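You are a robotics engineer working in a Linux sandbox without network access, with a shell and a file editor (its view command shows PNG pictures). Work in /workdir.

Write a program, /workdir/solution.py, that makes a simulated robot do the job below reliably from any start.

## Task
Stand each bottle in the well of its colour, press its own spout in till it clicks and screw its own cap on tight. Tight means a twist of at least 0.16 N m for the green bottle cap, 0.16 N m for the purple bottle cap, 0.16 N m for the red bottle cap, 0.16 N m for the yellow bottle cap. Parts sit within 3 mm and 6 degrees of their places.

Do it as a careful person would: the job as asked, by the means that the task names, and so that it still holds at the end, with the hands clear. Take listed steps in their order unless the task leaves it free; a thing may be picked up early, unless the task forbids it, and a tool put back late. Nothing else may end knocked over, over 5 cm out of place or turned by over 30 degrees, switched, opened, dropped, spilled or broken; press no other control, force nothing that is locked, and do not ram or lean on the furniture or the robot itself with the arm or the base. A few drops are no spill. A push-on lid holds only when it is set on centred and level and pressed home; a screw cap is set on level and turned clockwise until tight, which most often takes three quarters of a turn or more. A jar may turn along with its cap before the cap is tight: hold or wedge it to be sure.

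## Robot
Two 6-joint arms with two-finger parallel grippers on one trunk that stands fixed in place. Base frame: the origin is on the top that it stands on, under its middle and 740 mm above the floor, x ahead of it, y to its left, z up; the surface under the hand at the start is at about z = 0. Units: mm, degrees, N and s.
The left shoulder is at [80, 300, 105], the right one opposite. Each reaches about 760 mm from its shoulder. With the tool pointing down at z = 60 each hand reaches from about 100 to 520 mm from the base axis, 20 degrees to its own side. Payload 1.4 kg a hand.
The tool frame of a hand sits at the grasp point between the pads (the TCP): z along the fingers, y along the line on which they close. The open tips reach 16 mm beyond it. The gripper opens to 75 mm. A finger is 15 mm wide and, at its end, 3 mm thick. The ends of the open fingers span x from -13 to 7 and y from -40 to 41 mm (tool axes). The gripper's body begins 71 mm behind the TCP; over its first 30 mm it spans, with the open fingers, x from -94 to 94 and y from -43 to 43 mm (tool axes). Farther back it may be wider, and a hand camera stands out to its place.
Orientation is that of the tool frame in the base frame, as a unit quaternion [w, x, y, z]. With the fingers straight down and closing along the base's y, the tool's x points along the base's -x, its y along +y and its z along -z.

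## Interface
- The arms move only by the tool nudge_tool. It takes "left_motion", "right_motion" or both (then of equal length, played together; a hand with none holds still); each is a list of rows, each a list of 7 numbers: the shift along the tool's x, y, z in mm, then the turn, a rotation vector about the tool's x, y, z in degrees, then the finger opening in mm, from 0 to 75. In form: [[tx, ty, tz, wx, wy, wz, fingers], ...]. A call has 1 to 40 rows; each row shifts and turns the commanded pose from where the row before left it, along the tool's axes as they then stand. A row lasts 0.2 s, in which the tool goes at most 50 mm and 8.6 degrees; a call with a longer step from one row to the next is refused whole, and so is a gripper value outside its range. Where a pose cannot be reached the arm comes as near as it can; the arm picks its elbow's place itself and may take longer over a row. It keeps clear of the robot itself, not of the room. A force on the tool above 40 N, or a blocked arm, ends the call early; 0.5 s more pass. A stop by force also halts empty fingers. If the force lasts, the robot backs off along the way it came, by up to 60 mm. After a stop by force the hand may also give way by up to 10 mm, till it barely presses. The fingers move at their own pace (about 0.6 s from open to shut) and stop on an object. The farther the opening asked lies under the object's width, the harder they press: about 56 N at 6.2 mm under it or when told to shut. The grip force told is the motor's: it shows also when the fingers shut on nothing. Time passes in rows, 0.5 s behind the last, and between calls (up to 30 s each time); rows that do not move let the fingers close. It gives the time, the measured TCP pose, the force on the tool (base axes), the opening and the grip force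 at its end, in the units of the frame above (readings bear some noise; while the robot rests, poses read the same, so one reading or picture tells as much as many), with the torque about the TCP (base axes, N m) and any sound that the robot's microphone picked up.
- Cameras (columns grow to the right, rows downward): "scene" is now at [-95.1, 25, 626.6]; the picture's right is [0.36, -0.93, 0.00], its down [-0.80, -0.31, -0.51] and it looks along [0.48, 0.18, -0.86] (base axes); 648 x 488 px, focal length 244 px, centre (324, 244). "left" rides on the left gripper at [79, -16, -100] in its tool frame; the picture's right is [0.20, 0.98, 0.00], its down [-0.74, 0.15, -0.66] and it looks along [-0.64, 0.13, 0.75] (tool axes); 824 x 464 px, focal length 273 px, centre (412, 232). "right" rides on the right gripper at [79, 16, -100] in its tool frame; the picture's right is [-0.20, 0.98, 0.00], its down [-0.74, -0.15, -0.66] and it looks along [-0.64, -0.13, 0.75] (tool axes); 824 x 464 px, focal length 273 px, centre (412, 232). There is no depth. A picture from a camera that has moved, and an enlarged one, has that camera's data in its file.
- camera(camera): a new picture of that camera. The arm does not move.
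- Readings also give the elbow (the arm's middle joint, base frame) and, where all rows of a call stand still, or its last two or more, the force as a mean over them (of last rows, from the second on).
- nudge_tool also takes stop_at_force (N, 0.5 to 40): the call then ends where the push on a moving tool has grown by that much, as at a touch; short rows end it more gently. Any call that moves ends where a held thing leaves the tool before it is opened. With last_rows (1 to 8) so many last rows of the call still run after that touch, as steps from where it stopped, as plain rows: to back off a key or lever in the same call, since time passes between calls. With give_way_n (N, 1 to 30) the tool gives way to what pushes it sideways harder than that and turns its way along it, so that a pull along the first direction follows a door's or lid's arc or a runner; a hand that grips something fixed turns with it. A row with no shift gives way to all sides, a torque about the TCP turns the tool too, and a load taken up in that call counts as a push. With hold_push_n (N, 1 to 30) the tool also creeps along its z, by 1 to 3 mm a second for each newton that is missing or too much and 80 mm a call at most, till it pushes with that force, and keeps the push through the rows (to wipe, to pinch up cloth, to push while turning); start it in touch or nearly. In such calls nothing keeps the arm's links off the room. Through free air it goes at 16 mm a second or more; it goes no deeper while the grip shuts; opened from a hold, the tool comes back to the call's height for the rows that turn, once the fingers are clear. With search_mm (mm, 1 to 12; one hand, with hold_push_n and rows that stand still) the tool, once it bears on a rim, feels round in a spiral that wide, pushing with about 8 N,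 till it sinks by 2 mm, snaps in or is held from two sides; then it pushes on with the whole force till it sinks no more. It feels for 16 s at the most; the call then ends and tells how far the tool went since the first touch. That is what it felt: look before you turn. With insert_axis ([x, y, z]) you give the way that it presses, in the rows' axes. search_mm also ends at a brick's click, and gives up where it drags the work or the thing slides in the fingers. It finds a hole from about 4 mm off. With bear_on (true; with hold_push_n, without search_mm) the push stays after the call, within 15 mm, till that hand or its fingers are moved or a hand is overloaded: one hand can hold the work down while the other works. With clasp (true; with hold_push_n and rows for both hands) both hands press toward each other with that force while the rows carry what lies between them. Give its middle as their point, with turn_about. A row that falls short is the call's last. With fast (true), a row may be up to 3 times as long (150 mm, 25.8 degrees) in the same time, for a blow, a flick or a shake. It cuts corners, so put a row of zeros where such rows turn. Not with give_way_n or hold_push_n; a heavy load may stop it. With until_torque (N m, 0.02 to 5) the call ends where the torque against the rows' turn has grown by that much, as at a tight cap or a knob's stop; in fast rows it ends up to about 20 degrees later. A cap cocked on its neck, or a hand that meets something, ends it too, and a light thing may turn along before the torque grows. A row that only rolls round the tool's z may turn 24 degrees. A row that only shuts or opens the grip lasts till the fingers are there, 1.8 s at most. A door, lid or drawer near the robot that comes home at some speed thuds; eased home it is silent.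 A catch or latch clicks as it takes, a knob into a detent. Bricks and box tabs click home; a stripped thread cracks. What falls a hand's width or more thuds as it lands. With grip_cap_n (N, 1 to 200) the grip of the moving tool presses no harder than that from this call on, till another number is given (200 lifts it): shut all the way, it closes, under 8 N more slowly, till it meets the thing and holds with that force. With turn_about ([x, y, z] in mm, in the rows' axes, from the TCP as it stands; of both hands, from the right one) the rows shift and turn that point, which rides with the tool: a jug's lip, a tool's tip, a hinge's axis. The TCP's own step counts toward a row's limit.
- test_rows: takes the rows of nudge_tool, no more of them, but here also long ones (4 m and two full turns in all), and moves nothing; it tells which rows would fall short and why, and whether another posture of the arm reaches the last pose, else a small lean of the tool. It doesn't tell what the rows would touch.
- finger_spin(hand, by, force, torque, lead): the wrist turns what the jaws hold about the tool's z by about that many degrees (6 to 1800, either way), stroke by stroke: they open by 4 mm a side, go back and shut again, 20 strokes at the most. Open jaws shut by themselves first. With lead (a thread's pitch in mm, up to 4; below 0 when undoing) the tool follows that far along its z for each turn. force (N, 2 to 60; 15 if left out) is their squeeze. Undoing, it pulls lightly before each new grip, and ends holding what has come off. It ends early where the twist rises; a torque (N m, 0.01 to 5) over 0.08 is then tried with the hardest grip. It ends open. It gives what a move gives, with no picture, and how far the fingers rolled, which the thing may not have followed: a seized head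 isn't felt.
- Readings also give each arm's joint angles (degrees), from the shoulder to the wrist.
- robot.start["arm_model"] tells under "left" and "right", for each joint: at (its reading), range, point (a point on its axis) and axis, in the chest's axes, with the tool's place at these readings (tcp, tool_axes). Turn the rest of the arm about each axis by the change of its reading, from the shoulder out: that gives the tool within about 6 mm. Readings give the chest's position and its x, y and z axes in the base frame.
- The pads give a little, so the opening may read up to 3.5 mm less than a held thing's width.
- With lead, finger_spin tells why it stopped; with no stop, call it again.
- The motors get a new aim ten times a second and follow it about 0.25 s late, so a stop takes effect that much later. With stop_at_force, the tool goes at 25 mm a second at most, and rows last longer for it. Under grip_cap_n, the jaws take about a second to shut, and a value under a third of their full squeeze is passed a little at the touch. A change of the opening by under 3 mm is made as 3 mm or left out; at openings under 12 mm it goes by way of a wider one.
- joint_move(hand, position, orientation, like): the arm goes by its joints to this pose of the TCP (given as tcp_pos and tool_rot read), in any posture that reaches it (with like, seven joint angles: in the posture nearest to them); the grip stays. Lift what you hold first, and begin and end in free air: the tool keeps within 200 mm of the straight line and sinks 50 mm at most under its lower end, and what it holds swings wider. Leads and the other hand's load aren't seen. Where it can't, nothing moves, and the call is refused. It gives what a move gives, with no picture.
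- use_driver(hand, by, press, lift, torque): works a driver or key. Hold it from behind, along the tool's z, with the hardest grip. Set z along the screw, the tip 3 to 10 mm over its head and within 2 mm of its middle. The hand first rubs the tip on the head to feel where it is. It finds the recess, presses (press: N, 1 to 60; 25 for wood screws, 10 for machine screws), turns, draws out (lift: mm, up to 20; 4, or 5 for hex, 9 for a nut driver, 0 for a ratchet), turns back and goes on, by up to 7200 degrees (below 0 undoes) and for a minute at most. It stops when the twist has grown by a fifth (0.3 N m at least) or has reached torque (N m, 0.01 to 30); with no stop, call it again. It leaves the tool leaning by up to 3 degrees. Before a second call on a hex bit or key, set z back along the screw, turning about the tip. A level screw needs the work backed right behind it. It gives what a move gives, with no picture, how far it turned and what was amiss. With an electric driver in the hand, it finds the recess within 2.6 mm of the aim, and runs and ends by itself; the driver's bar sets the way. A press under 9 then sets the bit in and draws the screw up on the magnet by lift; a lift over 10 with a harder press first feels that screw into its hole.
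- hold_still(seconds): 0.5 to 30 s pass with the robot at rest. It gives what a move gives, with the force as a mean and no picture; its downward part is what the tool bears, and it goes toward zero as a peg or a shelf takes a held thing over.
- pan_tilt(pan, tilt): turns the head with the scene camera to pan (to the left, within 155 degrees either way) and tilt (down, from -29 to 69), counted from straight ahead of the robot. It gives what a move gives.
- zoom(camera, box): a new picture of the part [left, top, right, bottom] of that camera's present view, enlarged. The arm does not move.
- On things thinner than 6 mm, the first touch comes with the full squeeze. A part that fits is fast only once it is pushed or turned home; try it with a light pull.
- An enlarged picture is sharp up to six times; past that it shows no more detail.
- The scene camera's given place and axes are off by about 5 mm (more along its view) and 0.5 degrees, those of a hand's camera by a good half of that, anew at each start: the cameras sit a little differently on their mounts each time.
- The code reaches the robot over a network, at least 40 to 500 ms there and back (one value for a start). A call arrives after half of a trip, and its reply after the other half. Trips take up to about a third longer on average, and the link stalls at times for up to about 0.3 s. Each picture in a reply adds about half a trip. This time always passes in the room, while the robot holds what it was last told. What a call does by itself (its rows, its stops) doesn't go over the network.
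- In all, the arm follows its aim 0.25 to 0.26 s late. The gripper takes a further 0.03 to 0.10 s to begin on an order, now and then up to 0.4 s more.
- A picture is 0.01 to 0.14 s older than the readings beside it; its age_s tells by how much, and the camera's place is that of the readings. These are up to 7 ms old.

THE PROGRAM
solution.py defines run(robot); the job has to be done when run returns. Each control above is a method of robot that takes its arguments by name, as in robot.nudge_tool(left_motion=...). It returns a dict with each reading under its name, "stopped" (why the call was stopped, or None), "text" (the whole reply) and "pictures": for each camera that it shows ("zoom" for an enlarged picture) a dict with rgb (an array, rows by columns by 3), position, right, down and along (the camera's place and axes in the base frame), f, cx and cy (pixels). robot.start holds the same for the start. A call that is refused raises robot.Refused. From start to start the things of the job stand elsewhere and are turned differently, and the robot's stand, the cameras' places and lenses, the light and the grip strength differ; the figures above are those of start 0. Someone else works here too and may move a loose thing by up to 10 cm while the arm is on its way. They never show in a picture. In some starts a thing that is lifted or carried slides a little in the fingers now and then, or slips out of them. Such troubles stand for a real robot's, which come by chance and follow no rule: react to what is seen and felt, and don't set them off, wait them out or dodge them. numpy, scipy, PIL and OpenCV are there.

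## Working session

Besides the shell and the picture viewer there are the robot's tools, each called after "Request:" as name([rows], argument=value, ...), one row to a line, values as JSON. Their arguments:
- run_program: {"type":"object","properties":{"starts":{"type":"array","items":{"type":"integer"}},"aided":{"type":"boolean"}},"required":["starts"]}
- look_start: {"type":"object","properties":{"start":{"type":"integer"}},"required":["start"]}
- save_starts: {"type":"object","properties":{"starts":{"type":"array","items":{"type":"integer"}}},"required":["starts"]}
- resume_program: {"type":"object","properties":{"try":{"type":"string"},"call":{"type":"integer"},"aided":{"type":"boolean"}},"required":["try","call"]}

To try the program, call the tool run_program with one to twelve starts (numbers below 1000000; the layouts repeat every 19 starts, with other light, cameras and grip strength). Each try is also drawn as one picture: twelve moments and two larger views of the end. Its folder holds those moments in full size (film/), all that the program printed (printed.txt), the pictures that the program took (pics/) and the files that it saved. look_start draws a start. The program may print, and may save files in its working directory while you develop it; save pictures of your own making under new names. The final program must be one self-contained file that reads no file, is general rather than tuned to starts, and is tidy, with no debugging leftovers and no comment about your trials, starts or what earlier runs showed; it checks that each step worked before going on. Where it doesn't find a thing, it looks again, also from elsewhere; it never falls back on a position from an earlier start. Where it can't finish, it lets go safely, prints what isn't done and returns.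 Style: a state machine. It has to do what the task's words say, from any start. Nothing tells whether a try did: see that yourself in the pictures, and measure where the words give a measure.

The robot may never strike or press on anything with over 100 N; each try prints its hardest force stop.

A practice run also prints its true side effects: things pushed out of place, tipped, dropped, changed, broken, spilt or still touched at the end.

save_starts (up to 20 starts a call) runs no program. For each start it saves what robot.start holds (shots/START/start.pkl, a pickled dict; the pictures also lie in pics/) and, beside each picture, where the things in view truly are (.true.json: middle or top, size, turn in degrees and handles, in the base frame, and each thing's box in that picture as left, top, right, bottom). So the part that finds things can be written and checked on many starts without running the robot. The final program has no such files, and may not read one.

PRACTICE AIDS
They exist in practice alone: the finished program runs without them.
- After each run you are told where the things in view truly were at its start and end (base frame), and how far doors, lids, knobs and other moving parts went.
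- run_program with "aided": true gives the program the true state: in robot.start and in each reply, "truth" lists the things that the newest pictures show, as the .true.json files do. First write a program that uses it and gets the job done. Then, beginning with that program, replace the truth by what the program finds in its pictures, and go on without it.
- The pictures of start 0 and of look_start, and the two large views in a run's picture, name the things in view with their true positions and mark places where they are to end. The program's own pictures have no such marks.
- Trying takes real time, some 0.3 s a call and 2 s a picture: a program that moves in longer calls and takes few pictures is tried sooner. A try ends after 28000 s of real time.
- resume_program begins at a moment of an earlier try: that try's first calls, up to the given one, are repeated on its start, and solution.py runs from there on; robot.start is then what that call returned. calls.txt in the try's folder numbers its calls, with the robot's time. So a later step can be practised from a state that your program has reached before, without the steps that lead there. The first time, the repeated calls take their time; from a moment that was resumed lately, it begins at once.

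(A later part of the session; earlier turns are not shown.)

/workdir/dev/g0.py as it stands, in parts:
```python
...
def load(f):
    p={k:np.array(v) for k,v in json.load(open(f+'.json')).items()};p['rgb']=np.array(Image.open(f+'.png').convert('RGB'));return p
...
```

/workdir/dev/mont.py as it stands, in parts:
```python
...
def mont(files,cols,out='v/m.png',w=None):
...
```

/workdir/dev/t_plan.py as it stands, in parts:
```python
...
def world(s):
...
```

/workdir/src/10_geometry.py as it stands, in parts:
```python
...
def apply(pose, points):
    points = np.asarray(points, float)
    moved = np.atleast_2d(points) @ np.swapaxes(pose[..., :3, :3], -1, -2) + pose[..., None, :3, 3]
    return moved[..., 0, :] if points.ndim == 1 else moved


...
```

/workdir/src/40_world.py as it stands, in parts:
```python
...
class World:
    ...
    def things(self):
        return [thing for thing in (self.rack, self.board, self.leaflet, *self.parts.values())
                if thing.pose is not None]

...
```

```bash
cd /workdir && cat src/50_arm.py src/60_planner.py
```

```text
# ---------------------------------------------------------------- an arm

LOWEST = np.array([-140, -30, -66, -86.5, -80, -115])           # joint limits, with some reserve
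HIGHEST = np.array([140, 112, 80, 86.5, 80, 115])
STIFFNESS = np.array([80, 80, 80, 10, 10, 10])                  # of the joints, N m / rad
OPEN = 75.0

# How far an arm may truly be from its readings: its stand, its joints' zeros, its hand, three
# sags under its own weight, and what changes from one posture to the next.
ERROR_SPREAD = np.array([12, 12, 4, 0.6, 0.6, 1, 0.5, 1, 1, 3, 3, 3, 3, 3, 3, 1, 1, 1, 0.3, 0.7, 0.4,
                         0.5, 0.5, 0.5, 0.12, 0.12, 0.12])
STAND, ZEROS, HAND, SAG, PASSING = (slice(*ends) for ends in ((0, 6), (6, 12), (12, 18), (18, 21), (21, 27)))


def finger_pieces(width, back=-4.0):
    """The two fingers as convex pieces in the tool's frame, from their tips to z = back."""
    thick, edge = 2.7 + 0.168 * (16 - back), -4.3 - 0.907 * (16 - back)
    corners = np.array([[7, 0, 15.1], [6.1, 0, 16], [6.1, 2.7, 16], [7, 2.7, 15.1], [-4.3, 0, 16], [-4.3, 2.7, 16],
                        [7, 0, back], [7, thick, back], [edge, 0, back], [edge, thick - 1, back]])
    return [(corners + [0, width / 2, 0]) * [1, side, 1] for side in (1, -1)]


class Arm:
    """Moves one arm, and learns from its camera where its hand truly is."""

    def __init__(self, robot, side):
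        self.robot, self.side = robot, side
        self.sign = 1 if side == 'left' else -1
        self.base = shift(60, 300 * self.sign, 105)
        self.reply = robot.start
        self.aim = self.reading                                 # the commanded pose
        self.aim_known = True
        self.bias = np.zeros(6)                                 # what the joints' aims must lead by
        self.opening = OPEN
        picture = robot.start['pictures'][side]
        self.mount, self.white = inv(self.reading) @ camera_pose(picture), white_of(picture['rgb'])
        self.errors, self.covariance = np.zeros(len(ERROR_SPREAD)), np.diag(ERROR_SPREAD**2)
        self.calibrated = False

    @property
    def reading(self):
        rotation = Rotation.from_quat(np.roll(self.reply[self.side + '_tool_rot'], -1))
        return make_pose(rotation, self.reply[self.side + '_tcp_pos'])

    @property
    def q(self):
        return solve_chain(inv(self.base) @ self.reading)

    @property
    def pose(self):
        return self.tool(self.q)

    @property
    def width(self):
        return self.reply[self.side + '_grip_width']

    def joint_errors(self, q, errors):
        shoulder, pitch, yaw = np.radians([q[..., 1], q[..., 1:4].sum(-1), q[..., 4]])
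        sag = np.zeros_like(q)
        sag[..., [1, 3, 4]] = np.stack([np.sin(shoulder), np.cos(pitch) * np.cos(yaw), np.sin(pitch) * np.sin(yaw)], -1)
        return errors[ZEROS] + sag * np.insert(errors[SAG], [0, 1, 3], 0)

    def frames(self, q, errors=None):
        """The true frames of upper arm, forearm, wrist and tool at these joint readings."""
        errors = self.errors if errors is None else errors
        *links, tool = self.base @ twist(errors[STAND]) @ np.array(chain(q + self.joint_errors(q, errors)))
        return *links, tool @ twist(errors[HAND] + errors[PASSING])

    def tool(self, q, errors=None):
        return self.frames(q, errors)[3]

    def joints(self, pose):
        """The joint readings at which the tool truly has this pose."""
        stand, hand = self.base @ twist(self.errors[STAND]), twist(self.errors[HAND] + self.errors[PASSING])
        q = solve_chain(inv(stand) @ pose @ inv(hand))
        return q - self.joint_errors(q - self.joint_errors(q, self.errors), self.errors)

    def camera_doubt(self, q):
        """How the camera's pose depends on the arm's errors, and its covariance."""
        poses = np.array([self.tool(q, self.errors + step) @ self.mount
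                          for step in np.vstack([0 * self.errors, 0.01 * np.eye(len(self.errors))])])
        slope = untwist(poses[1:] @ inv(poses[0]))
        slope[:, :3] = poses[1:, :3, 3] - poses[0, :3, 3]
        slope = slope.T / 0.01
        return slope, slope @ self.covariance @ slope.T

    def forget_posture(self):
        self.errors[PASSING] = self.covariance[PASSING] = self.covariance[:, PASSING] = 0
        drift = 0.0002 * ERROR_SPREAD**2
        drift[PASSING] = ERROR_SPREAD[PASSING]**2
        self.covariance += np.diag(drift)

    def learn(self, fit):
        """Takes in where a picture showed the camera to be (a Kalman update)."""
        slope, doubt = self.camera_doubt(self.q)
        gain = self.covariance @ slope.T @ inv(doubt)
        self.errors += gain @ fit.step
        self.covariance -= gain @ (doubt - fit.covariance) @ gain.T

    def view(self, points=None, margin=0.0):
        """A picture from the hand, enlarged to the given points and a margin round them."""
        self.reply, picture = take_picture(self.robot, self.side, self.pose @ self.mount, points, margin)
        view = View(picture, self.white, self.pose @ self.mount)
        view.wipe(view.labels, [(finger_pieces(self.width, -50), DARK | PLAIN)], self.pose, 1)
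        return view

    def command(self, path, openings=None, **options):
        """Sends joint aims, one to a row. Says whether all rows were played."""
        poses = self.base @ chain(path)[3]
        openings = np.broadcast_to(self.opening if openings is None else openings, len(poses))
        self.opening, self.heard = float(openings[-1]), ''
        steps = untwist(inv(np.concatenate([[self.aim], poses[:-1]])) @ poses)
        rows = np.column_stack([steps, openings]).tolist()
        for first in range(0, len(rows), 40):
            self.reply = self.robot.nudge_tool(**{self.side + '_motion': rows[first:first + 40]}, **options)
            self.heard += self.reply['text']
            if self.reply['stopped'] or any('out of reach' in key for key in self.reply):
                self.aim, self.aim_known = self.reading, False
                return False
        self.aim = poses[-1]
        return True

    def rows_through(self, corners, pace=25.0):
        """Joint aims from the present one through the corners, at most `pace` mm apart."""
        rows = [solve_chain(inv(self.base) @ self.aim)]
        for corner in corners:
            poses = chain(np.linspace(rows[-1], corner, 9))[3]
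            steps = untwist(inv(poses[:-1]) @ poses[1:])
            count = 8 * max(norm(steps[:, :3]).max() / pace, norm(steps[:, 3:]).max() / 7.5)
            count = max(count, np.abs(corner - rows[-1]).max() / 7.5, 1)
            rows += list(np.linspace(rows[-1], corner, int(np.ceil(count)) + 1)[1:])
        return np.array(rows[1:])

    def move(self, corners, pace=25.0):
        if not np.isfinite(corners).all():
            raise Trouble('a pose is out of reach')
        if not self.command(self.rows_through(list(corners) + [corners[-1]], pace)):
            raise Trouble(f'the {self.side} arm was stopped: {self.reply["stopped"]}')

    def follow(self, path):
        """Travels along a planned way, resting a moment at each corner."""
        self.bias = np.zeros(6)
        self.move(np.repeat(path, 2, 0))
        if not self.aim_known:
            goal = self.base @ chain(path[-1])[3]
            self.reply = self.robot.joint_move(
                hand=self.side, position=goal[:3, 3].tolist(),
                orientation=np.roll(Rotation.from_matrix(goal[:3, :3]).as_quat(), 1).tolist())
            self.aim, self.aim_known = goal, True

    def slide(self, goal, pace=8.0):
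        """Moves the tool along a straight line."""
        start = self.pose
        step = untwist(inv(start) @ goal)
        shares = np.linspace(0, 1, int(norm(step[:3]) / pace) + 2)[1:]
        self.move(self.joints(np.array([start @ twist(share * step) for share in shares])) + self.bias, 2 * pace)

    def settle(self, goal, tolerance, tries=8):
        """Works the tool onto a pose against the joints' friction."""
        for _ in range(tries):
            miss = untwist(inv(self.pose) @ goal)
            if norm(miss[:3]) < tolerance and norm(miss[3:]) < 0.7:
                break
            self.bias = np.clip(self.bias + 0.6 * (self.joints(goal) - self.q), -2.5, 2.5)
            self.move([self.joints(goal) + self.bias])

    def lead_for(self, q, force):
        """How far the joints' aims must lead for the tool to push with this force."""
        moved = self.tool(q + 0.01 * np.eye(6))[:, :3, 3] - self.tool(q)[:3, 3]
        return np.degrees(np.asarray(force) @ (moved.T / np.radians(0.01) / 1000) / STIFFNESS)

    def grip(self, opening, **options):
        self.command([solve_chain(inv(self.base) @ self.aim)] * 3, opening, **options)


# ---------------------------------------------------------------- planning

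FAR = 40.0                      # clearances are not told apart beyond this
TRAVEL_GAP, WORK_GAP = 14.0, 2.5
JOINT_TRAVEL = np.array([6, 5, 4, 3, 2.5, 1.2])                 # rough mm for each degree


def hand_spheres(sign, opening):
    """Spheres (x, y, z, radius) that cover a hand, in the tool's frame."""
    spheres = []
    for z in (14.6, 10, 4, -4, -14, -26, -40, -56):
        radius = np.interp(z, (-56, -15, 16), (13, 5, 1.3))
        edge = -4.3 - 0.907 * (16 - z) if z > -50 else -98
        spheres += [[x, side * (opening / 2 + radius), z, radius] for side in (1, -1)
                    for x in np.linspace(edge + 1.3 * radius, 7 - radius, 3 + (z < -20))]
    spheres += [[x, y, -76, 14] for x in (-84, -58, -32, -5) for y in (-38, 0, 38)]
    spheres += [[x, -sign * y, -107, 12] for x, y in ((10, 6), (35, 10), (60, 14))]
    return np.array(spheres + [[-44, 0, -108, 36], [-44, 0, -160, 40], [87, -sign * 17, -109, 22]])


LINK_SPHERES = (np.array([[0, 0, 130, 45], [0, 0, 200, 50], [0, 0, 264, 62]]),
                np.array([[60, 0, 55, 42], [125, 0, 60, 38], [185, 0, 60, 38]]),
                np.array([[0, 0, 0, 45], [74, 0, 50, 40]]))


def robot_solids(other):
    upper, fore, _, tool = other.frames(other.q)
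    solids = [solid(58, 58, 0, 50, 58), solid(32, 32, 0, 700, 32),
              solid(60, 60, 0, 320, 60, upper), solid(165, 45, -40, 105, 0, fore @ shift(125)),
              solid(105, 65, -270, 18, 0, tool @ shift(-5))]
    for y in (300, -300):
        solids += [solid(42, 105, 0, 22, 0, shift(60, y)), solid(60, 60, 0, 140, 60, shift(65, y))]
    return solids


def skin(shape):
    """Points all over a part, as spheres without size."""
    points = [apply(at, prism(half[0], half[1], corner, -half[2] * share, half[2] * share)[3::6])
              for at, half, corner in shape.solids for share in ((1, 0.33) if half[2] > 15 else (1,))]
    return np.insert(np.vstack(points), 3, 0, 1)


class Space:
    """The room that one arm has to move in, with a part in its hand or not."""

    def __init__(self, world, arm, other, ignore=(), load=None, held=None):
        self.arm, self.load, self.held = arm, load, held
        self.solids = robot_solids(other)
        for thing in world.things():
            if thing not in ignore and thing.held is None:
                self.solids += [(thing.pose @ at, half, corner) for at, half, corner in thing.shape.solids]
        if world.leaflet.pose is not None and world.rack.pose is not None:
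            wall = apply(inv(world.rack.pose) @ world.leaflet.pose, [0, 195, 0])[1]
            self.solids.append(solid(2000, 200, 0, 2000, 0, world.rack.pose @ shift(y=wall + 200 * np.sign(wall))))

    def distances(self, centres, radii):
        """From each sphere to the nearest solid."""
        points, radii = centres.reshape(-1, 3), np.broadcast_to(radii, centres.shape[:-1]).ravel()
        gaps = np.full(len(points), FAR)
        low, high = (points - radii[:, None] - FAR).T.copy(), (points + radii[:, None] + FAR).T.copy()
        for at, half, corner in self.solids:
            extent = np.abs(at[:3, :3]) @ half
            near = np.flatnonzero(low[Z] < at[Z, 3] + extent[Z])
            for axis in (X, Y):
                near = near[(low[axis, near] < at[axis, 3] + extent[axis]) & (high[axis, near] > at[axis, 3] - extent[axis])]
            if len(near):
                over = np.abs((points[near] - at[:3, 3]) @ at[:3, :3]) - half
                flat = over[:, :2] + corner
                aside = norm(np.maximum(flat, 0)) + np.minimum(flat.max(1), 0) - corner
                gap = np.hypot(np.maximum(aside, 0), np.maximum(over[:, 2], 0)) + np.minimum(np.maximum(aside, over[:, 2]), 0)
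                gaps[near] = np.minimum(gaps[near], gap - radii[near])
        return gaps.reshape(centres.shape[:-1])

    def clearances(self, q, opening):
        """For each posture, the gap to the things and the robot itself, and the gap to the table."""
        frames = self.arm.frames(q)
        hand = hand_spheres(self.arm.sign, opening)
        if self.load is not None:
            points = skin(self.load.shape)
            hand = np.vstack([hand, np.column_stack([apply(self.held, points[:, :3]), points[:, 3]])])
        spheres = (*LINK_SPHERES, hand)
        centres = np.concatenate([apply(frame, group[:, :3]) for frame, group in zip(frames, spheres)], 1)
        radii = np.vstack(spheres)[:, 3]
        beside = apply(inv(frames[0]) @ frames[3], hand[:, :3])
        beside[..., Z] -= np.clip(beside[..., Z], 0, 264)
        own = (norm(beside) - hand[:, 3] - 45).min(1)
        return np.minimum(self.distances(centres, radii).min(1), own), (centres[..., Z] - radii).min(1)

    def gaps(self, q, opening):
        """For each posture, the least gap; far below 0 where it isn't allowed at all."""
        gaps = np.full(len(q), -99.0)
        allowed = joint_reserve(q) > -1
        if self.load is not None and self.load.kind == 'bottle' and self.load.upright:
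            allowed[allowed] = tilt(self.arm.tool(q[allowed]) @ self.held) < 16
        if allowed.any():
            gaps[allowed] = np.minimum(*self.clearances(q[allowed], opening))
        return gaps

    def route(self, goal, opening, gap=TRAVEL_GAP):
        """Joint-space corners of a free way to the goal, or None. Near its ends the gap may be less."""
        ends = np.array([np.clip(self.arm.q, LOWEST, HIGHEST), goal])
        end_gaps, end_places = self.gaps(ends, opening), self.arm.tool(ends)[:, :3, 3]
        if end_gaps[1] < 0:
            return None

        def free(q):
            away = norm(self.arm.tool(q)[:, None, :3, 3] - end_places)
            return self.gaps(q, opening) >= np.minimum(gap, (end_gaps - 1 + 0.15 * away).min(1))

        def joined(a, b):
            return free(np.linspace(a, b, int(norm((b - a) * JOINT_TRAVEL) / 10) + 3)).all()

        if joined(*ends):
            return ends[1:]
        for count in (60, 150, 300):
            shares = np.clip(RNG.uniform(-0.3, 1.3, (12 * count, 1)), 0, 1)
            spread = RNG.uniform(0.1, 1, shares.shape) * [14, 18, 22, 28, 22, 30] * (count / 60)**0.4
            nodes = ends[0] + shares * (ends[1] - ends[0]) + spread * (RNG.normal(size=spread.shape) - [0, 0.4, 0, 0, 0, 0])
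            nodes = np.vstack([ends, nodes[free(nodes)][:count]])
            lengths = norm((nodes[:, None] - nodes) * JOINT_TRAVEL) + 25
            checked = set()
            for _ in range(2 * count):
                distance, before = dijkstra(lengths, indices=0, return_predecessors=True)
                if np.isinf(distance[1]):
                    break
                way = [1]
                while way[0]:
                    way.insert(0, before[way[0]])
                for a, b in zip(way, way[1:]):
                    if (a, b) not in checked and not joined(nodes[a], nodes[b]):
                        lengths[a, b] = lengths[b, a] = np.inf
                        break
                    checked.add((a, b))
                else:
                    return nodes[way[1:]]
        return None


def joint_reserve(q):
    return np.nan_to_num(np.minimum(q - LOWEST, HIGHEST - q).min(-1), nan=-99)


class Hold:
    """A way to hold a part, at each of the spins about its axis that come to the same.

    The fingers close on the axis at `height`, `depth` along them; a lean above 0 puts the
    hand's camera low.
    """

    def __init__(self, width, height, depth, lean, spins, cost, across=1.0):
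        self.width, self.lean, self.cost = width, lean, cost
        self.tools = shift(z=height) @ turn(Z, spins) @ turn(Y, 180 - lean) @ shift(-across, 0, -depth)


ANY_SPIN, SQUARE_SPINS = np.arange(0, 360, 15), np.arange(0, 360, 90)
HOLDS = {
    'bottle': [Hold(36, 57, 0, lean, SQUARE_SPINS, abs(lean - 25) / 30, -2) for lean in range(-40, 91, 10)]
    + [Hold(23, 81, 9, lean, SQUARE_SPINS + spin, 3 + abs(lean - 30) / 40)
       for lean in range(10, 91, 10) for spin in range(0, 90, 15)],
    'spout': [Hold(20.4, 14.5, 10, lean, ANY_SPIN, abs(lean - 65) / 25 if lean > -10 else 2.5 + abs(lean + 55) / 20)
              for lean in range(-90, 121, 10)],
    'cap': [Hold(32, 30, 5, lean, ANY_SPIN, abs(lean - 60) / 30 if lean > -10 else 1.5 + abs(lean + 55) / 30)
            for lean in range(-90, 121, 10)]}
RISES = np.array([0, 8, 20, 35])
SPARE = (14.0, 7.0)             # how much wider than a part the fingers open, by choice and at least


def hold_costs(space, pose, holds):
    """What each hold costs at each spin, for a part at this pose, and the opening to come with."""
    tools = pose @ np.array([hold.tools for hold in holds])
    q = space.arm.joints(shift(z=RISES) @ tools[:, :, None])
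    reserve = joint_reserve(q).min(-1)
    roll = np.degrees(np.arcsin(np.minimum(np.abs(tools[..., Z, Y]), 1)))
    widths = np.array([[hold.width] for hold in holds]) + 0 * roll
    costs, openings = np.full(roll.shape, np.inf), np.zeros(roll.shape)
    for width in np.unique(widths):
        for spare, penalty in zip(SPARE, (0, 1.5)):
            rest = (widths == width) & (reserve > 1) & (roll < 35) & np.isinf(costs)
            if rest.any():
                gap, table = (gaps.reshape(-1, len(RISES)).min(1)
                              for gaps in space.clearances(q[rest].reshape(-1, 6), width + spare))
                costs[rest] = np.where((gap > WORK_GAP) & (table > 0.5), penalty + 4 * np.exp(-np.abs(gap) / 6), np.inf)
                openings[rest] = width + spare
    with np.errstate(invalid='ignore'):
        strain = np.nan_to_num((q[:, :, 0, 4] / 70)**2 + (q[:, :, 0, 5] / 130)**2)
    return costs + 3 * np.exp(-np.maximum(reserve, 0) / 4) + roll / 8 + strain, openings
```

```bash
cd /workdir && cat dev/lib.py dev/t_plan.py dev/t_survey.py dev/mont.py; cat solution.py | head -80
```

```text
import glob,pickle,sys,time,json
for f in sorted(glob.glob('/workdir/src/[0-9]*.py')): exec(compile(open(f).read(),f,'exec'))
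sys.path.insert(0,'/workdir/dev')
from mont import mont
np.set_printoptions(precision=1,suppress=True,linewidth=170)
def draw(v,things,poses=None):
    im=np.clip(v.rgb,0,255).astype(np.uint8)
    for k,t in enumerate(things):
        M=t.pose if poses is None else poses[k]
        if M is None: continue
        for pieces,_ in t.faces:
            P,_=outline(v,[apply(M,p) for p in pieces])
            for p in v.project(P)[0]: cv2.circle(im,tuple(np.round(p).astype(int)),0,(0,255,255))
    return im
def tname(p): return p.name.replace('cap','bottle cap')
def tpose(p,t):
    c=t['centre'];h=p.shape.height
    if t['tilt']>45: return shift(c[0],c[1],p.shape.radius+t['foot_top_z'][0])@turn(Z,t['yaw']+180)@turn(Y,90)@shift(z=-h/2)
    return shift(c[0],c[1],t['foot_top_z'][0])@turn(Z,t['yaw'])
exec(open('dev/lib.py').read())
import os
class Rob:
    def __init__(s,n): s.start=pickle.load(open(f'shots/{n}/start.pkl','rb'))
def setq(a,q):
    M=a.base@chain(np.array(q,float))[3];a.reply={a.side+'_tcp_pos':M[:3,3],a.side+'_tool_rot':np.roll(Rotation.from_matrix(M[:3,:3]).as_quat(),1),a.side+'_grip_width':75};a.aim=M
def world(s):
    f=f'data/w{s}.pkl';d=pickle.load(open(f'data/m{s}.pkl','rb'))
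    if not os.path.exists(f):
        p=stitch(d['tiles']);v=View(p,white_of(d['full']['rgb']),camera_pose(p));w=World();w.find_fixtures(v);w.update(v)
        e=np.median([p.middle-d['truth'][tname(p)]['centre'] for p in w.parts.values() if p.pose is not None and tname(p) in d['truth']],0)
        P={t.name:shift(-e[0],-e[1])@t.pose for t in w.things()}
        P.update({p.name:tpose(p,d['truth'][tname(p)]) for p in w.parts.values() if tname(p) in d['truth']});pickle.dump(P,open(f,'wb'))
    P=pickle.load(open(f,'rb'));w=World()
    for t in (w.rack,w.board,w.leaflet,*w.parts.values()): t.pose=P.get(t.name)
    w.wells={c:shift(x,0,WELL_FLOOR) for c,x in zip(COLOURS,WELL_X)}
    r=Rob(s);arms=[Arm(r,h) for h in('left','right')]
    for a in arms: setq(a,[58*a.sign,-20,12,82,0,0])
    return w,arms
if __name__=='__main__':
  for s in map(int,sys.argv[1:]):
    t0=time.time();w,arms=world(s);out=[]
    for kind,z in(('bottle',0),('spout',NECK_TOP-PLUG_LENGTH+3),('cap',CAP_SEAT+8)):
        todo=[w.parts[kind,c] for c in COLOURS]
        while todo:
            R=[]
            for p in todo:
                T=w.rack.pose@w.wells[p.colour]@shift(z=z)
                for a,o in(arms,arms[::-1]):
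                    sp=Space(w,a,o,[p]+[w.parts[k,p.colour] for k in('bottle','spout')]*0);H=HOLDS[kind]
                    A=hold_costs(sp,p.pose,H)[0].min(1)
                    sp=Space(w,a,o,[p]+[w.parts['bottle',p.colour]]*(kind=='spout'));B=hold_costs(sp,T,H)[0].min(1)
                    C=A+B+[h.cost for h in H];i=C.argmin();R.append((C[i],p,a.side[0],H[i],T,A.min()))
            c,p,side,h,T,_=min(R,key=lambda r:r[0])
            out.append(f'{p.colour[0]}{kind[0]}:{side}{h.lean}{"n"*(h.width==23)}/{c:.0f}' if c<99 else f'{p.colour[0]}{kind[0]}:STAGE({min(r[5] for r in R if r[1] is p):.0f})')
            p.pose=T;todo.remove(p)
    print(s,f'{time.time()-t0:.0f}s',' '.join(out))
exec(open('dev/lib.py').read())
ims=[]
for s in map(int,sys.argv[1:]):
    t0=time.time();d=pickle.load(open(f'data/m{s}.pkl','rb'));p=stitch(d['tiles']);v=View(p,white_of(d['full']['rgb']),camera_pose(p))
    w=World();w.find_fixtures(v);w.update(v);out=[];E=[];ev=[]
    for p in w.parts.values():
        t=d['truth'].get(tname(p))
        if p.pose is None: out.append(p.name+(' MISSING' if t else ' hidden'));continue
        if not t: out.append(p.name+' EXTRA');continue
        M=tpose(p,t);e=p.middle-apply(M,p.shape.middle);E.append(e)
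        a=np.degrees(np.arccos(np.clip(M[:3,2]@p.pose[:3,2],-1,1)))
        if p.kind=='bottle': a=max(a,abs((np.degrees(np.arctan2(p.pose[1,0],p.pose[0,0]))-t['yaw']+45)%90-45))
        if p.kind=='cap': ev.append(p.evidence*(1 if a<90 else -1))
        if (norm(e)>25 or a>7) and not(p.kind=='cap' and a>173): out.append(f'{p.name} {e} {a:.0f}')
    print(s,round(time.time()-t0,1),list(w.wells)==list(COLOURS),np.mean(E,0)[:2],np.std(E,0)[:2],np.array(ev),out)
    im=draw(v,w.things());c=v.project(np.array([p.middle for p in w.parts.values() if p.pose is not None]))[0];a=(c.min(0)-70).clip(0).astype(int);b=(c.max(0)+70).astype(int);ims.append(im[a[1]:b[1],a[0]:b[0]])
mont(ims[:3],3,w=640)
import sys
from PIL import Image, ImageDraw
def mont(files,cols,out='v/m.png',w=None):
    ims=[Image.open(f).convert('RGB') if isinstance(f,str) else Image.fromarray(f) for f in files]
    w=w or max(i.width for i in ims)
    ims=[i.resize((w,int(i.height*w/i.width)),Image.LANCZOS) if i.width!=w else i for i in ims]
    h=max(i.height for i in ims)
    im=Image.new('RGB',(w*cols,h*((len(ims)+cols-1)//cols)))
    for k,(i,f) in enumerate(zip(ims,files)):
        if isinstance(f,str): ImageDraw.Draw(i).text((3,3),f.split('/')[-1],fill=(255,0,255))
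        im.paste(i,((k%cols)*w,(k//cols)*h))
    im.save(out)
if __name__=='__main__':
    mont(sys.argv[3:],int(sys.argv[1]),w=int(sys.argv[2]) or None)
"""Stands four bottles in their wells, presses their spouts in and screws their caps on.

Lengths are in mm, angles in degrees. Poses are 4 x 4 matrices, and most functions take
whole stacks of them.
"""
import cv2
import numpy as np
from scipy.optimize import least_squares
from scipy.sparse.csgraph import dijkstra
from scipy.spatial.transform import Rotation

RNG = np.random.default_rng(0)


class Trouble(Exception):
    """A step did not work out."""


# ---------------------------------------------------------------- poses and kinematics

X, Y, Z = range(3)


def shift(x=0.0, y=0.0, z=0.0):
    xyz = np.stack(np.broadcast_arrays(x, y, z), -1)
    pose = np.tile(np.eye(4), xyz.shape[:-1] + (1, 1))
    pose[..., :3, 3] = xyz
    return pose


def turn(axis, degrees):
    angle = np.radians(degrees)
    i, j = (axis + 1) % 3, (axis + 2) % 3
    pose = np.tile(np.eye(4), np.shape(angle) + (1, 1))
    pose[..., i, i] = pose[..., j, j] = np.cos(angle)
    pose[..., j, i], pose[..., i, j] = np.sin(angle), -np.sin(angle)
    return pose


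def make_pose(rotation, position):
    pose = shift(*position)
    pose[:3, :3] = rotation.as_matrix()
    return pose


def twist(step):
    """The pose for a shift and a rotation vector."""
    return make_pose(Rotation.from_rotvec(step[3:6], degrees=True), step[:3])


def untwist(pose):
    rotation = Rotation.from_matrix(pose[..., :3, :3]).as_rotvec(degrees=True)
    return np.concatenate([pose[..., :3, 3], rotation], -1)


def nudged(pose, step, pivot):
    """The pose after a step in the axes of its parent frame, turning about the pivot."""
    return shift(*pivot) @ twist(step) @ shift(*-pivot) @ pose


def inv(pose):
    return np.linalg.inv(pose)


def apply(pose, points):
    points = np.asarray(points, float)
    moved = np.atleast_2d(points) @ np.swapaxes(pose[..., :3, :3], -1, -2) + pose[..., None, :3, 3]
    return moved[..., 0, :] if points.ndim == 1 else moved


def norm(vectors):
    return np.linalg.norm(vectors, axis=-1)


def tilt(pose):
    """The angle between a pose's z and the vertical."""
    return np.degrees(np.arccos(np.clip(pose[..., 2, 2], -1, 1)))


def grid(*axes):
```

View /workdir/start0/pics/000_scene.png

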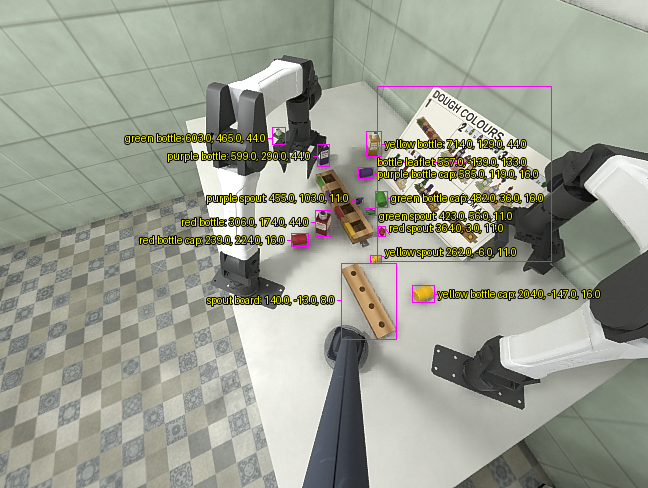

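```bash
cd /workdir && cat > dev/t_map.py <<'E'
exec(open('dev/t_plan.py').read().split("if __name__")[0])
ims=[]
COL={'green':(0,160,0),'purple':(140,60,200),'red':(220,0,0),'yellow':(220,180,0),None:(150,110,60)}
def top(w,s=''):
    im=np.full((620,450,3),255,np.uint8);f=lambda p:np.round(np.column_stack([(p[:,0]+0)/2.2,310-p[:,1]/2.2])).astype(np.int32)
    for y in(300,-300):
        c=tuple(f(np.array([[60,y]]))[0]);cv2.circle(im,c,25,(0,0,0),1)
        for r in(400,600,750): cv2.circle(im,c,int(r/2.2),(215,215,215),1)
    for t in w.things():
        for p in t.shape.pieces: cv2.fillConvexPoly(im,cv2.convexHull(f(apply(t.pose,p))),COL[t.colour] if t.kind!='leaflet' else (200,200,200))
        if t.kind in('cap','spout'): a=f(apply(t.pose,[[0,0,0],[0,0,70]]));cv2.line(im,tuple(a[0]),tuple(a[1]),(0,0,0),1)
    cv2.putText(im,str(s),(5,25),0,0.9,(0,0,0),2)
    return im
if __name__=='__main__':
    mont([top(world(s)[0],s) for s in map(int,sys.argv[1:])],5)
E
python dev/t_map.py 0 1 2 3 4 8 13 14 16 18
```

```text
(no output)
```

View /workdir/v/m.png

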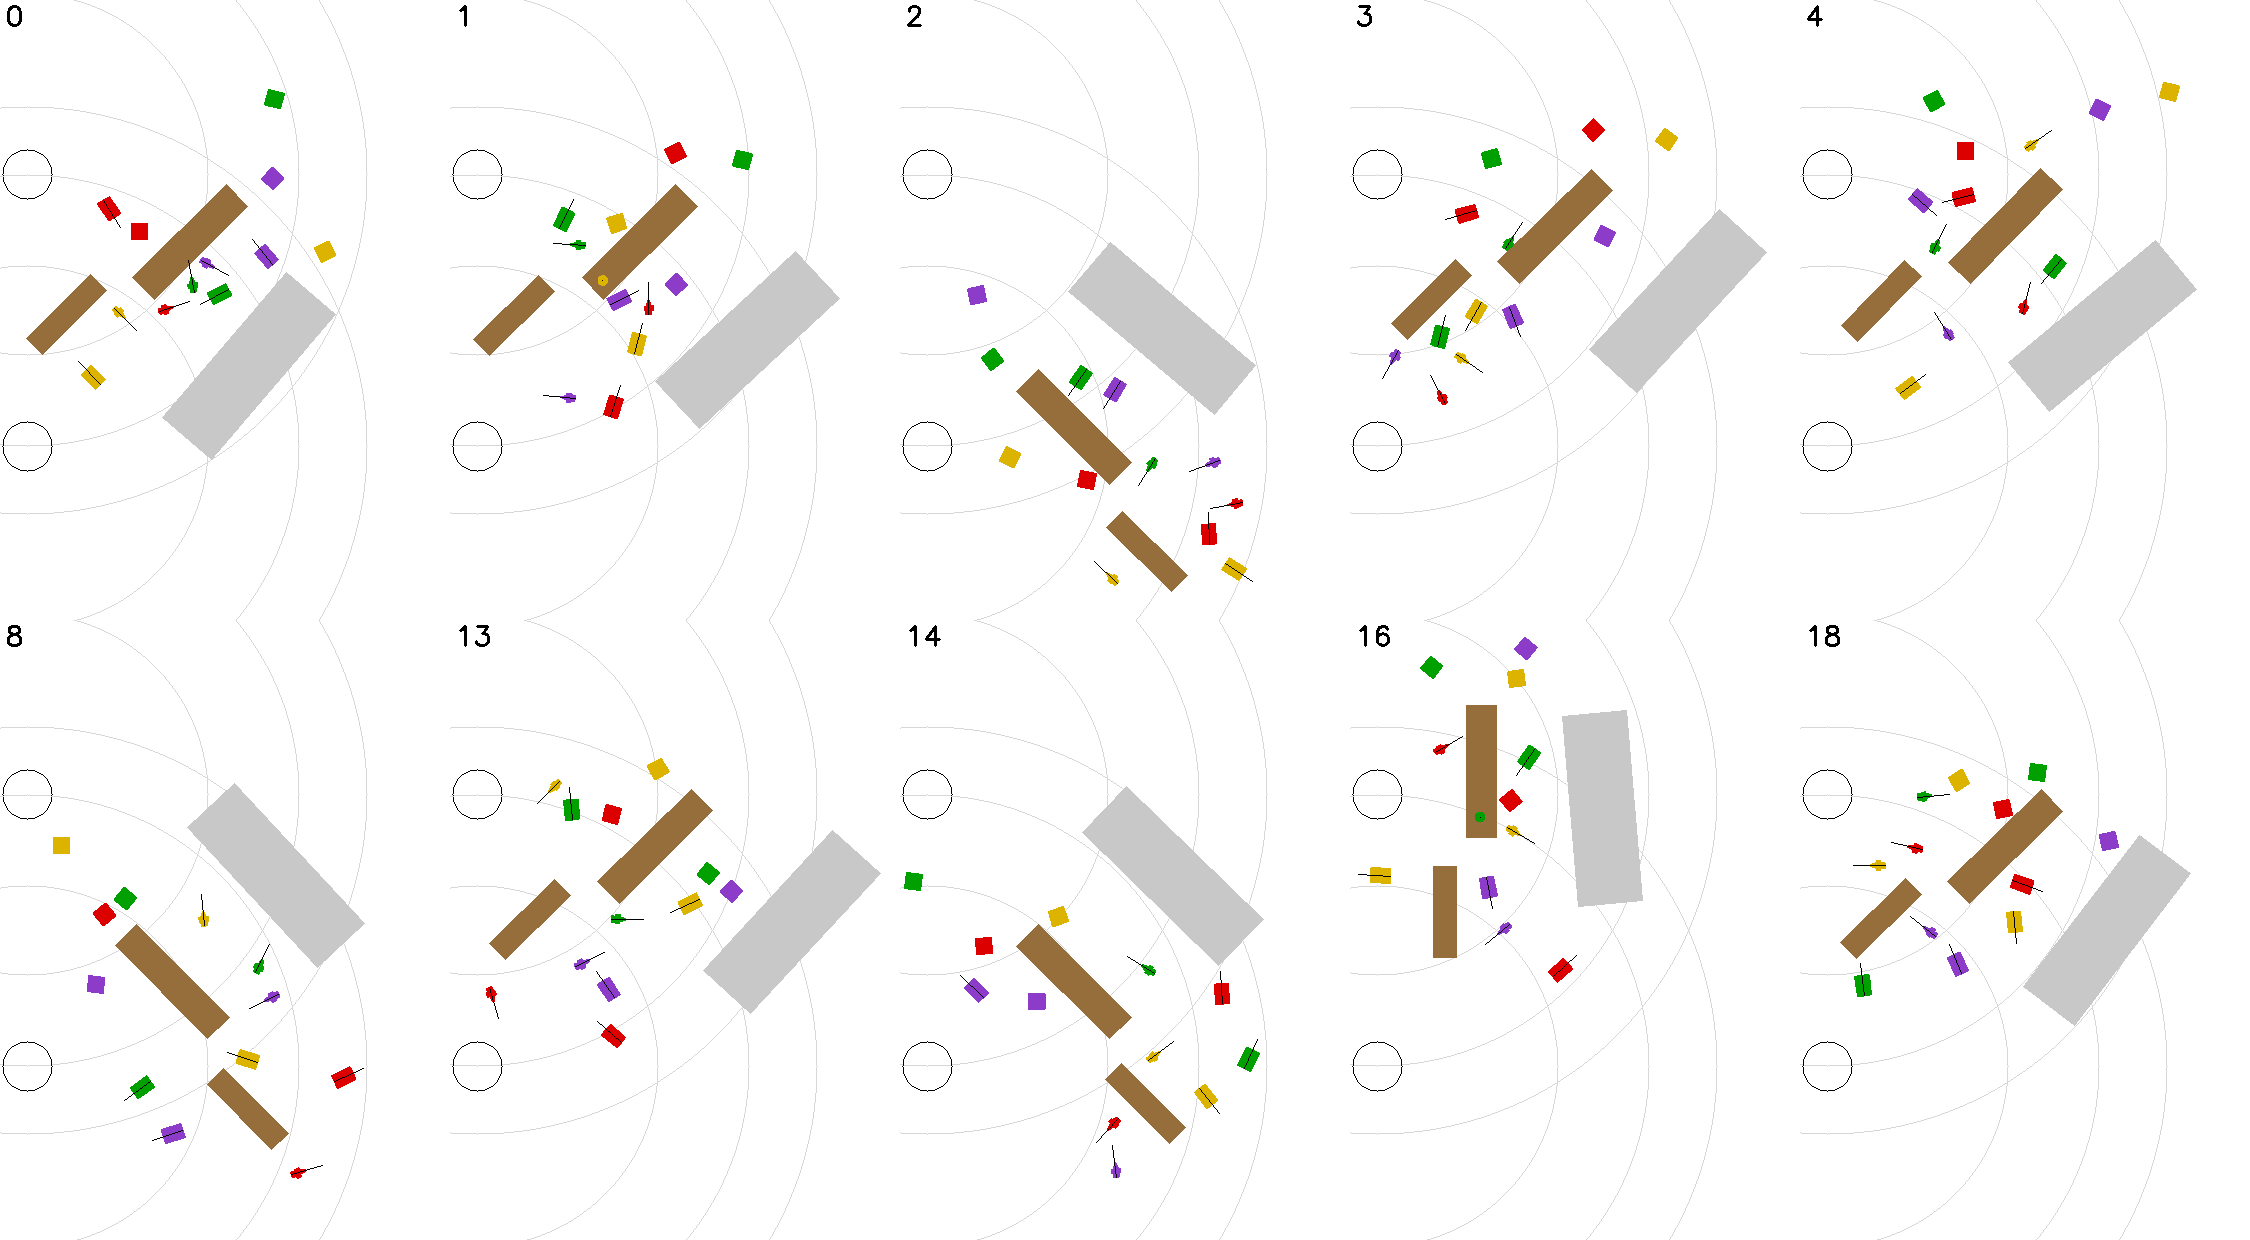

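```bash
cd /workdir && cat dev/g1.py; ls runs; python -c "
import pickle
s=pickle.load(open('shots/0/start.pkl','rb'))
for j in s['arm_model']['left']['joints'] if isinstance(s['arm_model']['left'],dict) and 'joints' in s['arm_model']['left'] else [s['arm_model']['left']]: print(j)
"; sed -n 80,200p solution.py
```

```text
exec(open('dev/g0.py').read().split("if __name__")[0])
from scipy.optimize import least_squares
np.set_printoptions(precision=2,suppress=True,linewidth=170)
DIM,objs,Cs,tot=pickle.load(open('dev/ba.pkl','rb'))
p=load('runs/003_start0/pics/001_zoom');C=Cs[0]
p.update(position=C[:3,3],right=C[:3,0],down=C[:3,1],along=C[:3,2])
Lf=T(rz(-129),[557,-139,0]);ph=np.radians(62)
a=rect(p,apply(Lf,[0,-96.5,0]),Lf[:3,0],Lf[:3,:3]@[0,np.cos(ph),np.sin(ph)],(-250,250),(-50,350),1.6,10)
p=pickle.load(open('shots/8/start.pkl','rb'))['pictures']['scene'];Lf=T(rz(-45),[617,132,0])
b=rect(p,apply(Lf,[0,-96.5,0]),Lf[:3,0],Lf[:3,:3]@[0,np.cos(ph),np.sin(ph)],(-250,250),(-50,350),1.6,10)
mont([a,b],2)
# fingertips
import glob
Z=pickle.load(open(glob.glob('runs/*_start12/log.pkl')[0],'rb'))
def dark(v):
    hi=v.rgb.max(2);lo=v.rgb.min(2);v.label=((hi<0.55*np.percentile(hi,70))&(hi-lo<18)).astype(np.uint8);return v
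def tips(d,w):
    t0,t1,xb,xs,ch,t2=d
    V=np.array([[7,0,16-ch],[7-ch,0,16],[7-ch,t0,16],[7,t0,16-ch],[xb,0,16],[xb,t0,16],[7,0,-4],[7,t1,-4],[xs,0,-4],[xs,t2,-4]])
    return [(V+[0,w/2,0])*[1,s,1] for s in(1,-1)]
groups=[]
w0=balance(Z[0][3][0]['rgb']);groups.append([(dark(View(z[3][1],w0)),z[1],inv(z[2])@View(z[3][1],w0).pose) for z in Z[:3]])
for s in range(19):
    d=pickle.load(open(f'shots/{s}/start.pkl','rb'))
    for h in SIDE:
        v=dark(View(d['pictures'][h],balance(d['pictures'][h]['rgb'])));groups.append([(v,d[h+'_grip_width'],inv(tcp(d,h))@v.pose)])
print(np.array([g[0][2][:3,3] for g in groups[1::2]]).std(0),np.mean([g[0][2] for g in groups[1::2]],0).round(4))
d=np.array([2.6,7,-5,-22,.5,5.]);offs=[]
def fit(g,d,x,free):
    if not x.any():
        best=None
        for k in range(1500):
            y=np.random.normal(size=3)*3.5;sc=0
            for v,w,X in g:
                for s in(1,-1):
                    P=np.array([[5,1.3,14.5],[5,2,8],[0,1.3,12],[9,1.3,18],[7,5.5,13],[0,-2.5,14],[7,7,4]]);P=(P+[0,w/2,0])*[1,s,1]
                    sc+=sample(v.label,v.px(apply(inv(X),P-y))[None],cv2.INTER_NEAREST)[0]@[1,1,1,-1,-1,-1,-1]
            sc-=.002*y@y
            if best is None or sc>best[0]: best=(sc,y)
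        x=best[1]
    for reach in (6,4,3,3):
        ms=[]
        for v,w,X in g:
            S=tips(d,w);M=inv(T(np.eye(3),x)@X);ref,n=outline(v,S,M,2);P=pts(S,ref);k=P[:,2]>-1;ref,n,P=ref[k],n[k],P[k]
            at,ok,lum=edges(v,[1],v.px(apply(M,P)),n,reach*(3 if v.f>500 and reach>3 else 1));ms.append((ref[ok],n[ok],at[ok]))
        f=lambda y:np.concatenate([((v.px(apply(inv(T(np.eye(3),y[:3])@X),pts(tips(y[3:] if free else d,w),ref)))-at)*n).sum(1) for (v,w,X),(ref,n,at) in zip(g,ms)]+[(y-y0)*.05])
        y0=np.r_[x,d] if free else x;r=least_squares(f,y0,loss='cauchy',f_scale=.7);x=r.x[:3]
        if free: d=r.x[3:]
    return x,d,np.median(np.abs(r.fun))
x,d,e=fit(groups[0],d,np.zeros(3),True);x,d,e=fit(groups[0],d,x,True);print(x,d,e)
o=np.array([np.r_[r[0],r[2]] for r in [fit(g,d,np.zeros(3),False) for g in groups[1:]]]);print(o[::2].T,o[1::2].T,np.median(o,0),o.std(0),sep='\n')
002_start1
003_start0
004_start3
005_start0
006_start12
007_start0
007_start1
007_start10
007_start11
007_start2
007_start3
007_start4
007_start5
007_start6
007_start7
007_start8
007_start9
008_start12
008_start13
008_start14
008_start15
008_start16
008_start17
008_start18
{'at': [0.37, 25.8, 0.0, 73.78, 81.51, 89.78, 0.31], 'range': [[-148.0, 173.0], [-88.0, 118.0], [0.0, 0.0], [2.0, 175.0], [-88.0, 88.0], [2.0, 178.0], [-118.0, 118.0]], 'point': [[60.0, 300.0, -40.9], [80.0, 299.8, 0.0], [80.0, 299.8, 0.0], [194.9, 299.1, 237.7], [446.5, 297.5, 256.1], [484.6, 297.3, 181.3], [444.4, 297.4, 146.8]], 'axis': [[0.0, 0.0, -1.0], [0.0064, 1.0, 0.0], [0.0, 0.0, 0.0], [0.0064, 1.0, 0.0], [0.0064, 1.0, 0.0], [0.9998, -0.0064, -0.0191], [0.0191, 0.0037, 0.9998]], 'slides': [False, False, False, False, False, False, False], 'tcp': [397.9, 296.9, 16.7], 'tool_axes': [[-0.9998, 0.001, 0.0191],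 [0.001, 1.0, -0.0037], [-0.0191, -0.0037, -0.9998]]}
def grid(*axes):
    """All combinations of the given values, one to a row."""
    return np.stack(np.meshgrid(*axes, indexing='ij'), -1).reshape(-1, len(axes)).astype(float)


def chain(q):
    """The frames of upper arm, forearm, wrist and tool in an arm's own frame."""
    q = np.moveaxis(np.asarray(q, float), -1, 0)
    upper = turn(Z, q[0]) @ shift(20) @ turn(Y, q[1])
    fore = upper @ shift(z=264) @ turn(Y, q[2])
    wrist = fore @ shift(245, 0, 60) @ turn(Y, q[3])
    tool = wrist @ shift(74) @ turn(Z, q[4]) @ turn(X, q[5]) @ shift(166.3, 0, -44) @ turn(Y, 90)
    return upper, fore, wrist, tool


def solve_chain(tool):
    """The joint angles for a tool pose in an arm's own frame; NaN where it is too far."""
    x, y, z = np.moveaxis(apply(tool, [-44, 0, -166.3]), -1, 0)
    swing = np.degrees(np.arctan2(y, x))
    hand = turn(Z, -swing) @ tool @ turn(Y, -90)
    pitch = np.arctan2(-hand[..., 2, 0], hand[..., 0, 0])
    out, up = np.hypot(x, y) - 20 - 74 * np.cos(pitch), z + 74 * np.sin(pitch)
    span, fore = np.hypot(out, up), np.hypot(245, 60)
    with np.errstate(invalid='ignore'):
        shoulder = np.arctan2(out, up) - np.arccos((264**2 + span**2 - fore**2) / (2 * 264 * span))
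        elbow = np.arccos((span**2 - 264**2 - fore**2) / (2 * 264 * fore)) - np.arctan2(245, 60)
    return np.degrees(np.stack([
        np.radians(swing), shoulder, elbow, pitch - shoulder - elbow,
        np.arcsin(np.clip(hand[..., 1, 0], -1, 1)), np.arctan2(-hand[..., 1, 2], hand[..., 1, 1])], -1))
import pickle
def run(robot):
    r=robot.start;log={}
    def mosaic():
        out=[]
        for j in range(3):
            for i in range(3):
                r=robot.zoom(camera='scene',box=[216*i,round(162.67*j),216*(i+1),round(162.67*j)+163])
                out.append(r['pictures']['zoom'])
        return out
    rows={}
    for h,s in(('left',1),('right',-1)):
        w,x,y,z=r[h+'_tool_rot'];M=make_pose(Rotation.from_quat([x,y,z,w]),r[h+'_tcp_pos']);B=shift(60,300*s,105)
        q0=solve_chain(inv(B)@M);q1=np.array([q0[0],-20,12,82,0,0]);q2=q1.copy();q2[0]=58*s
        Q=np.r_[np.linspace(q0,q1,16),np.linspace(q1,q2,15),[q2]*2];P=chain(Q)[3]
        rows[h+'_motion']=[[float(v) for v in x]+[75] for x in untwist(inv(P[:-1])@P[1:])]
    r=robot.nudge_tool(**rows);print(r['stopped'],r['left_tcp_pos'],r['right_tcp_pos'])
    c=robot.camera(camera='scene')
    log=dict(full=c['pictures']['scene'],truth=c['truth'],tiles=mosaic())
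    pickle.dump(log,open('log.pkl','wb'))
```

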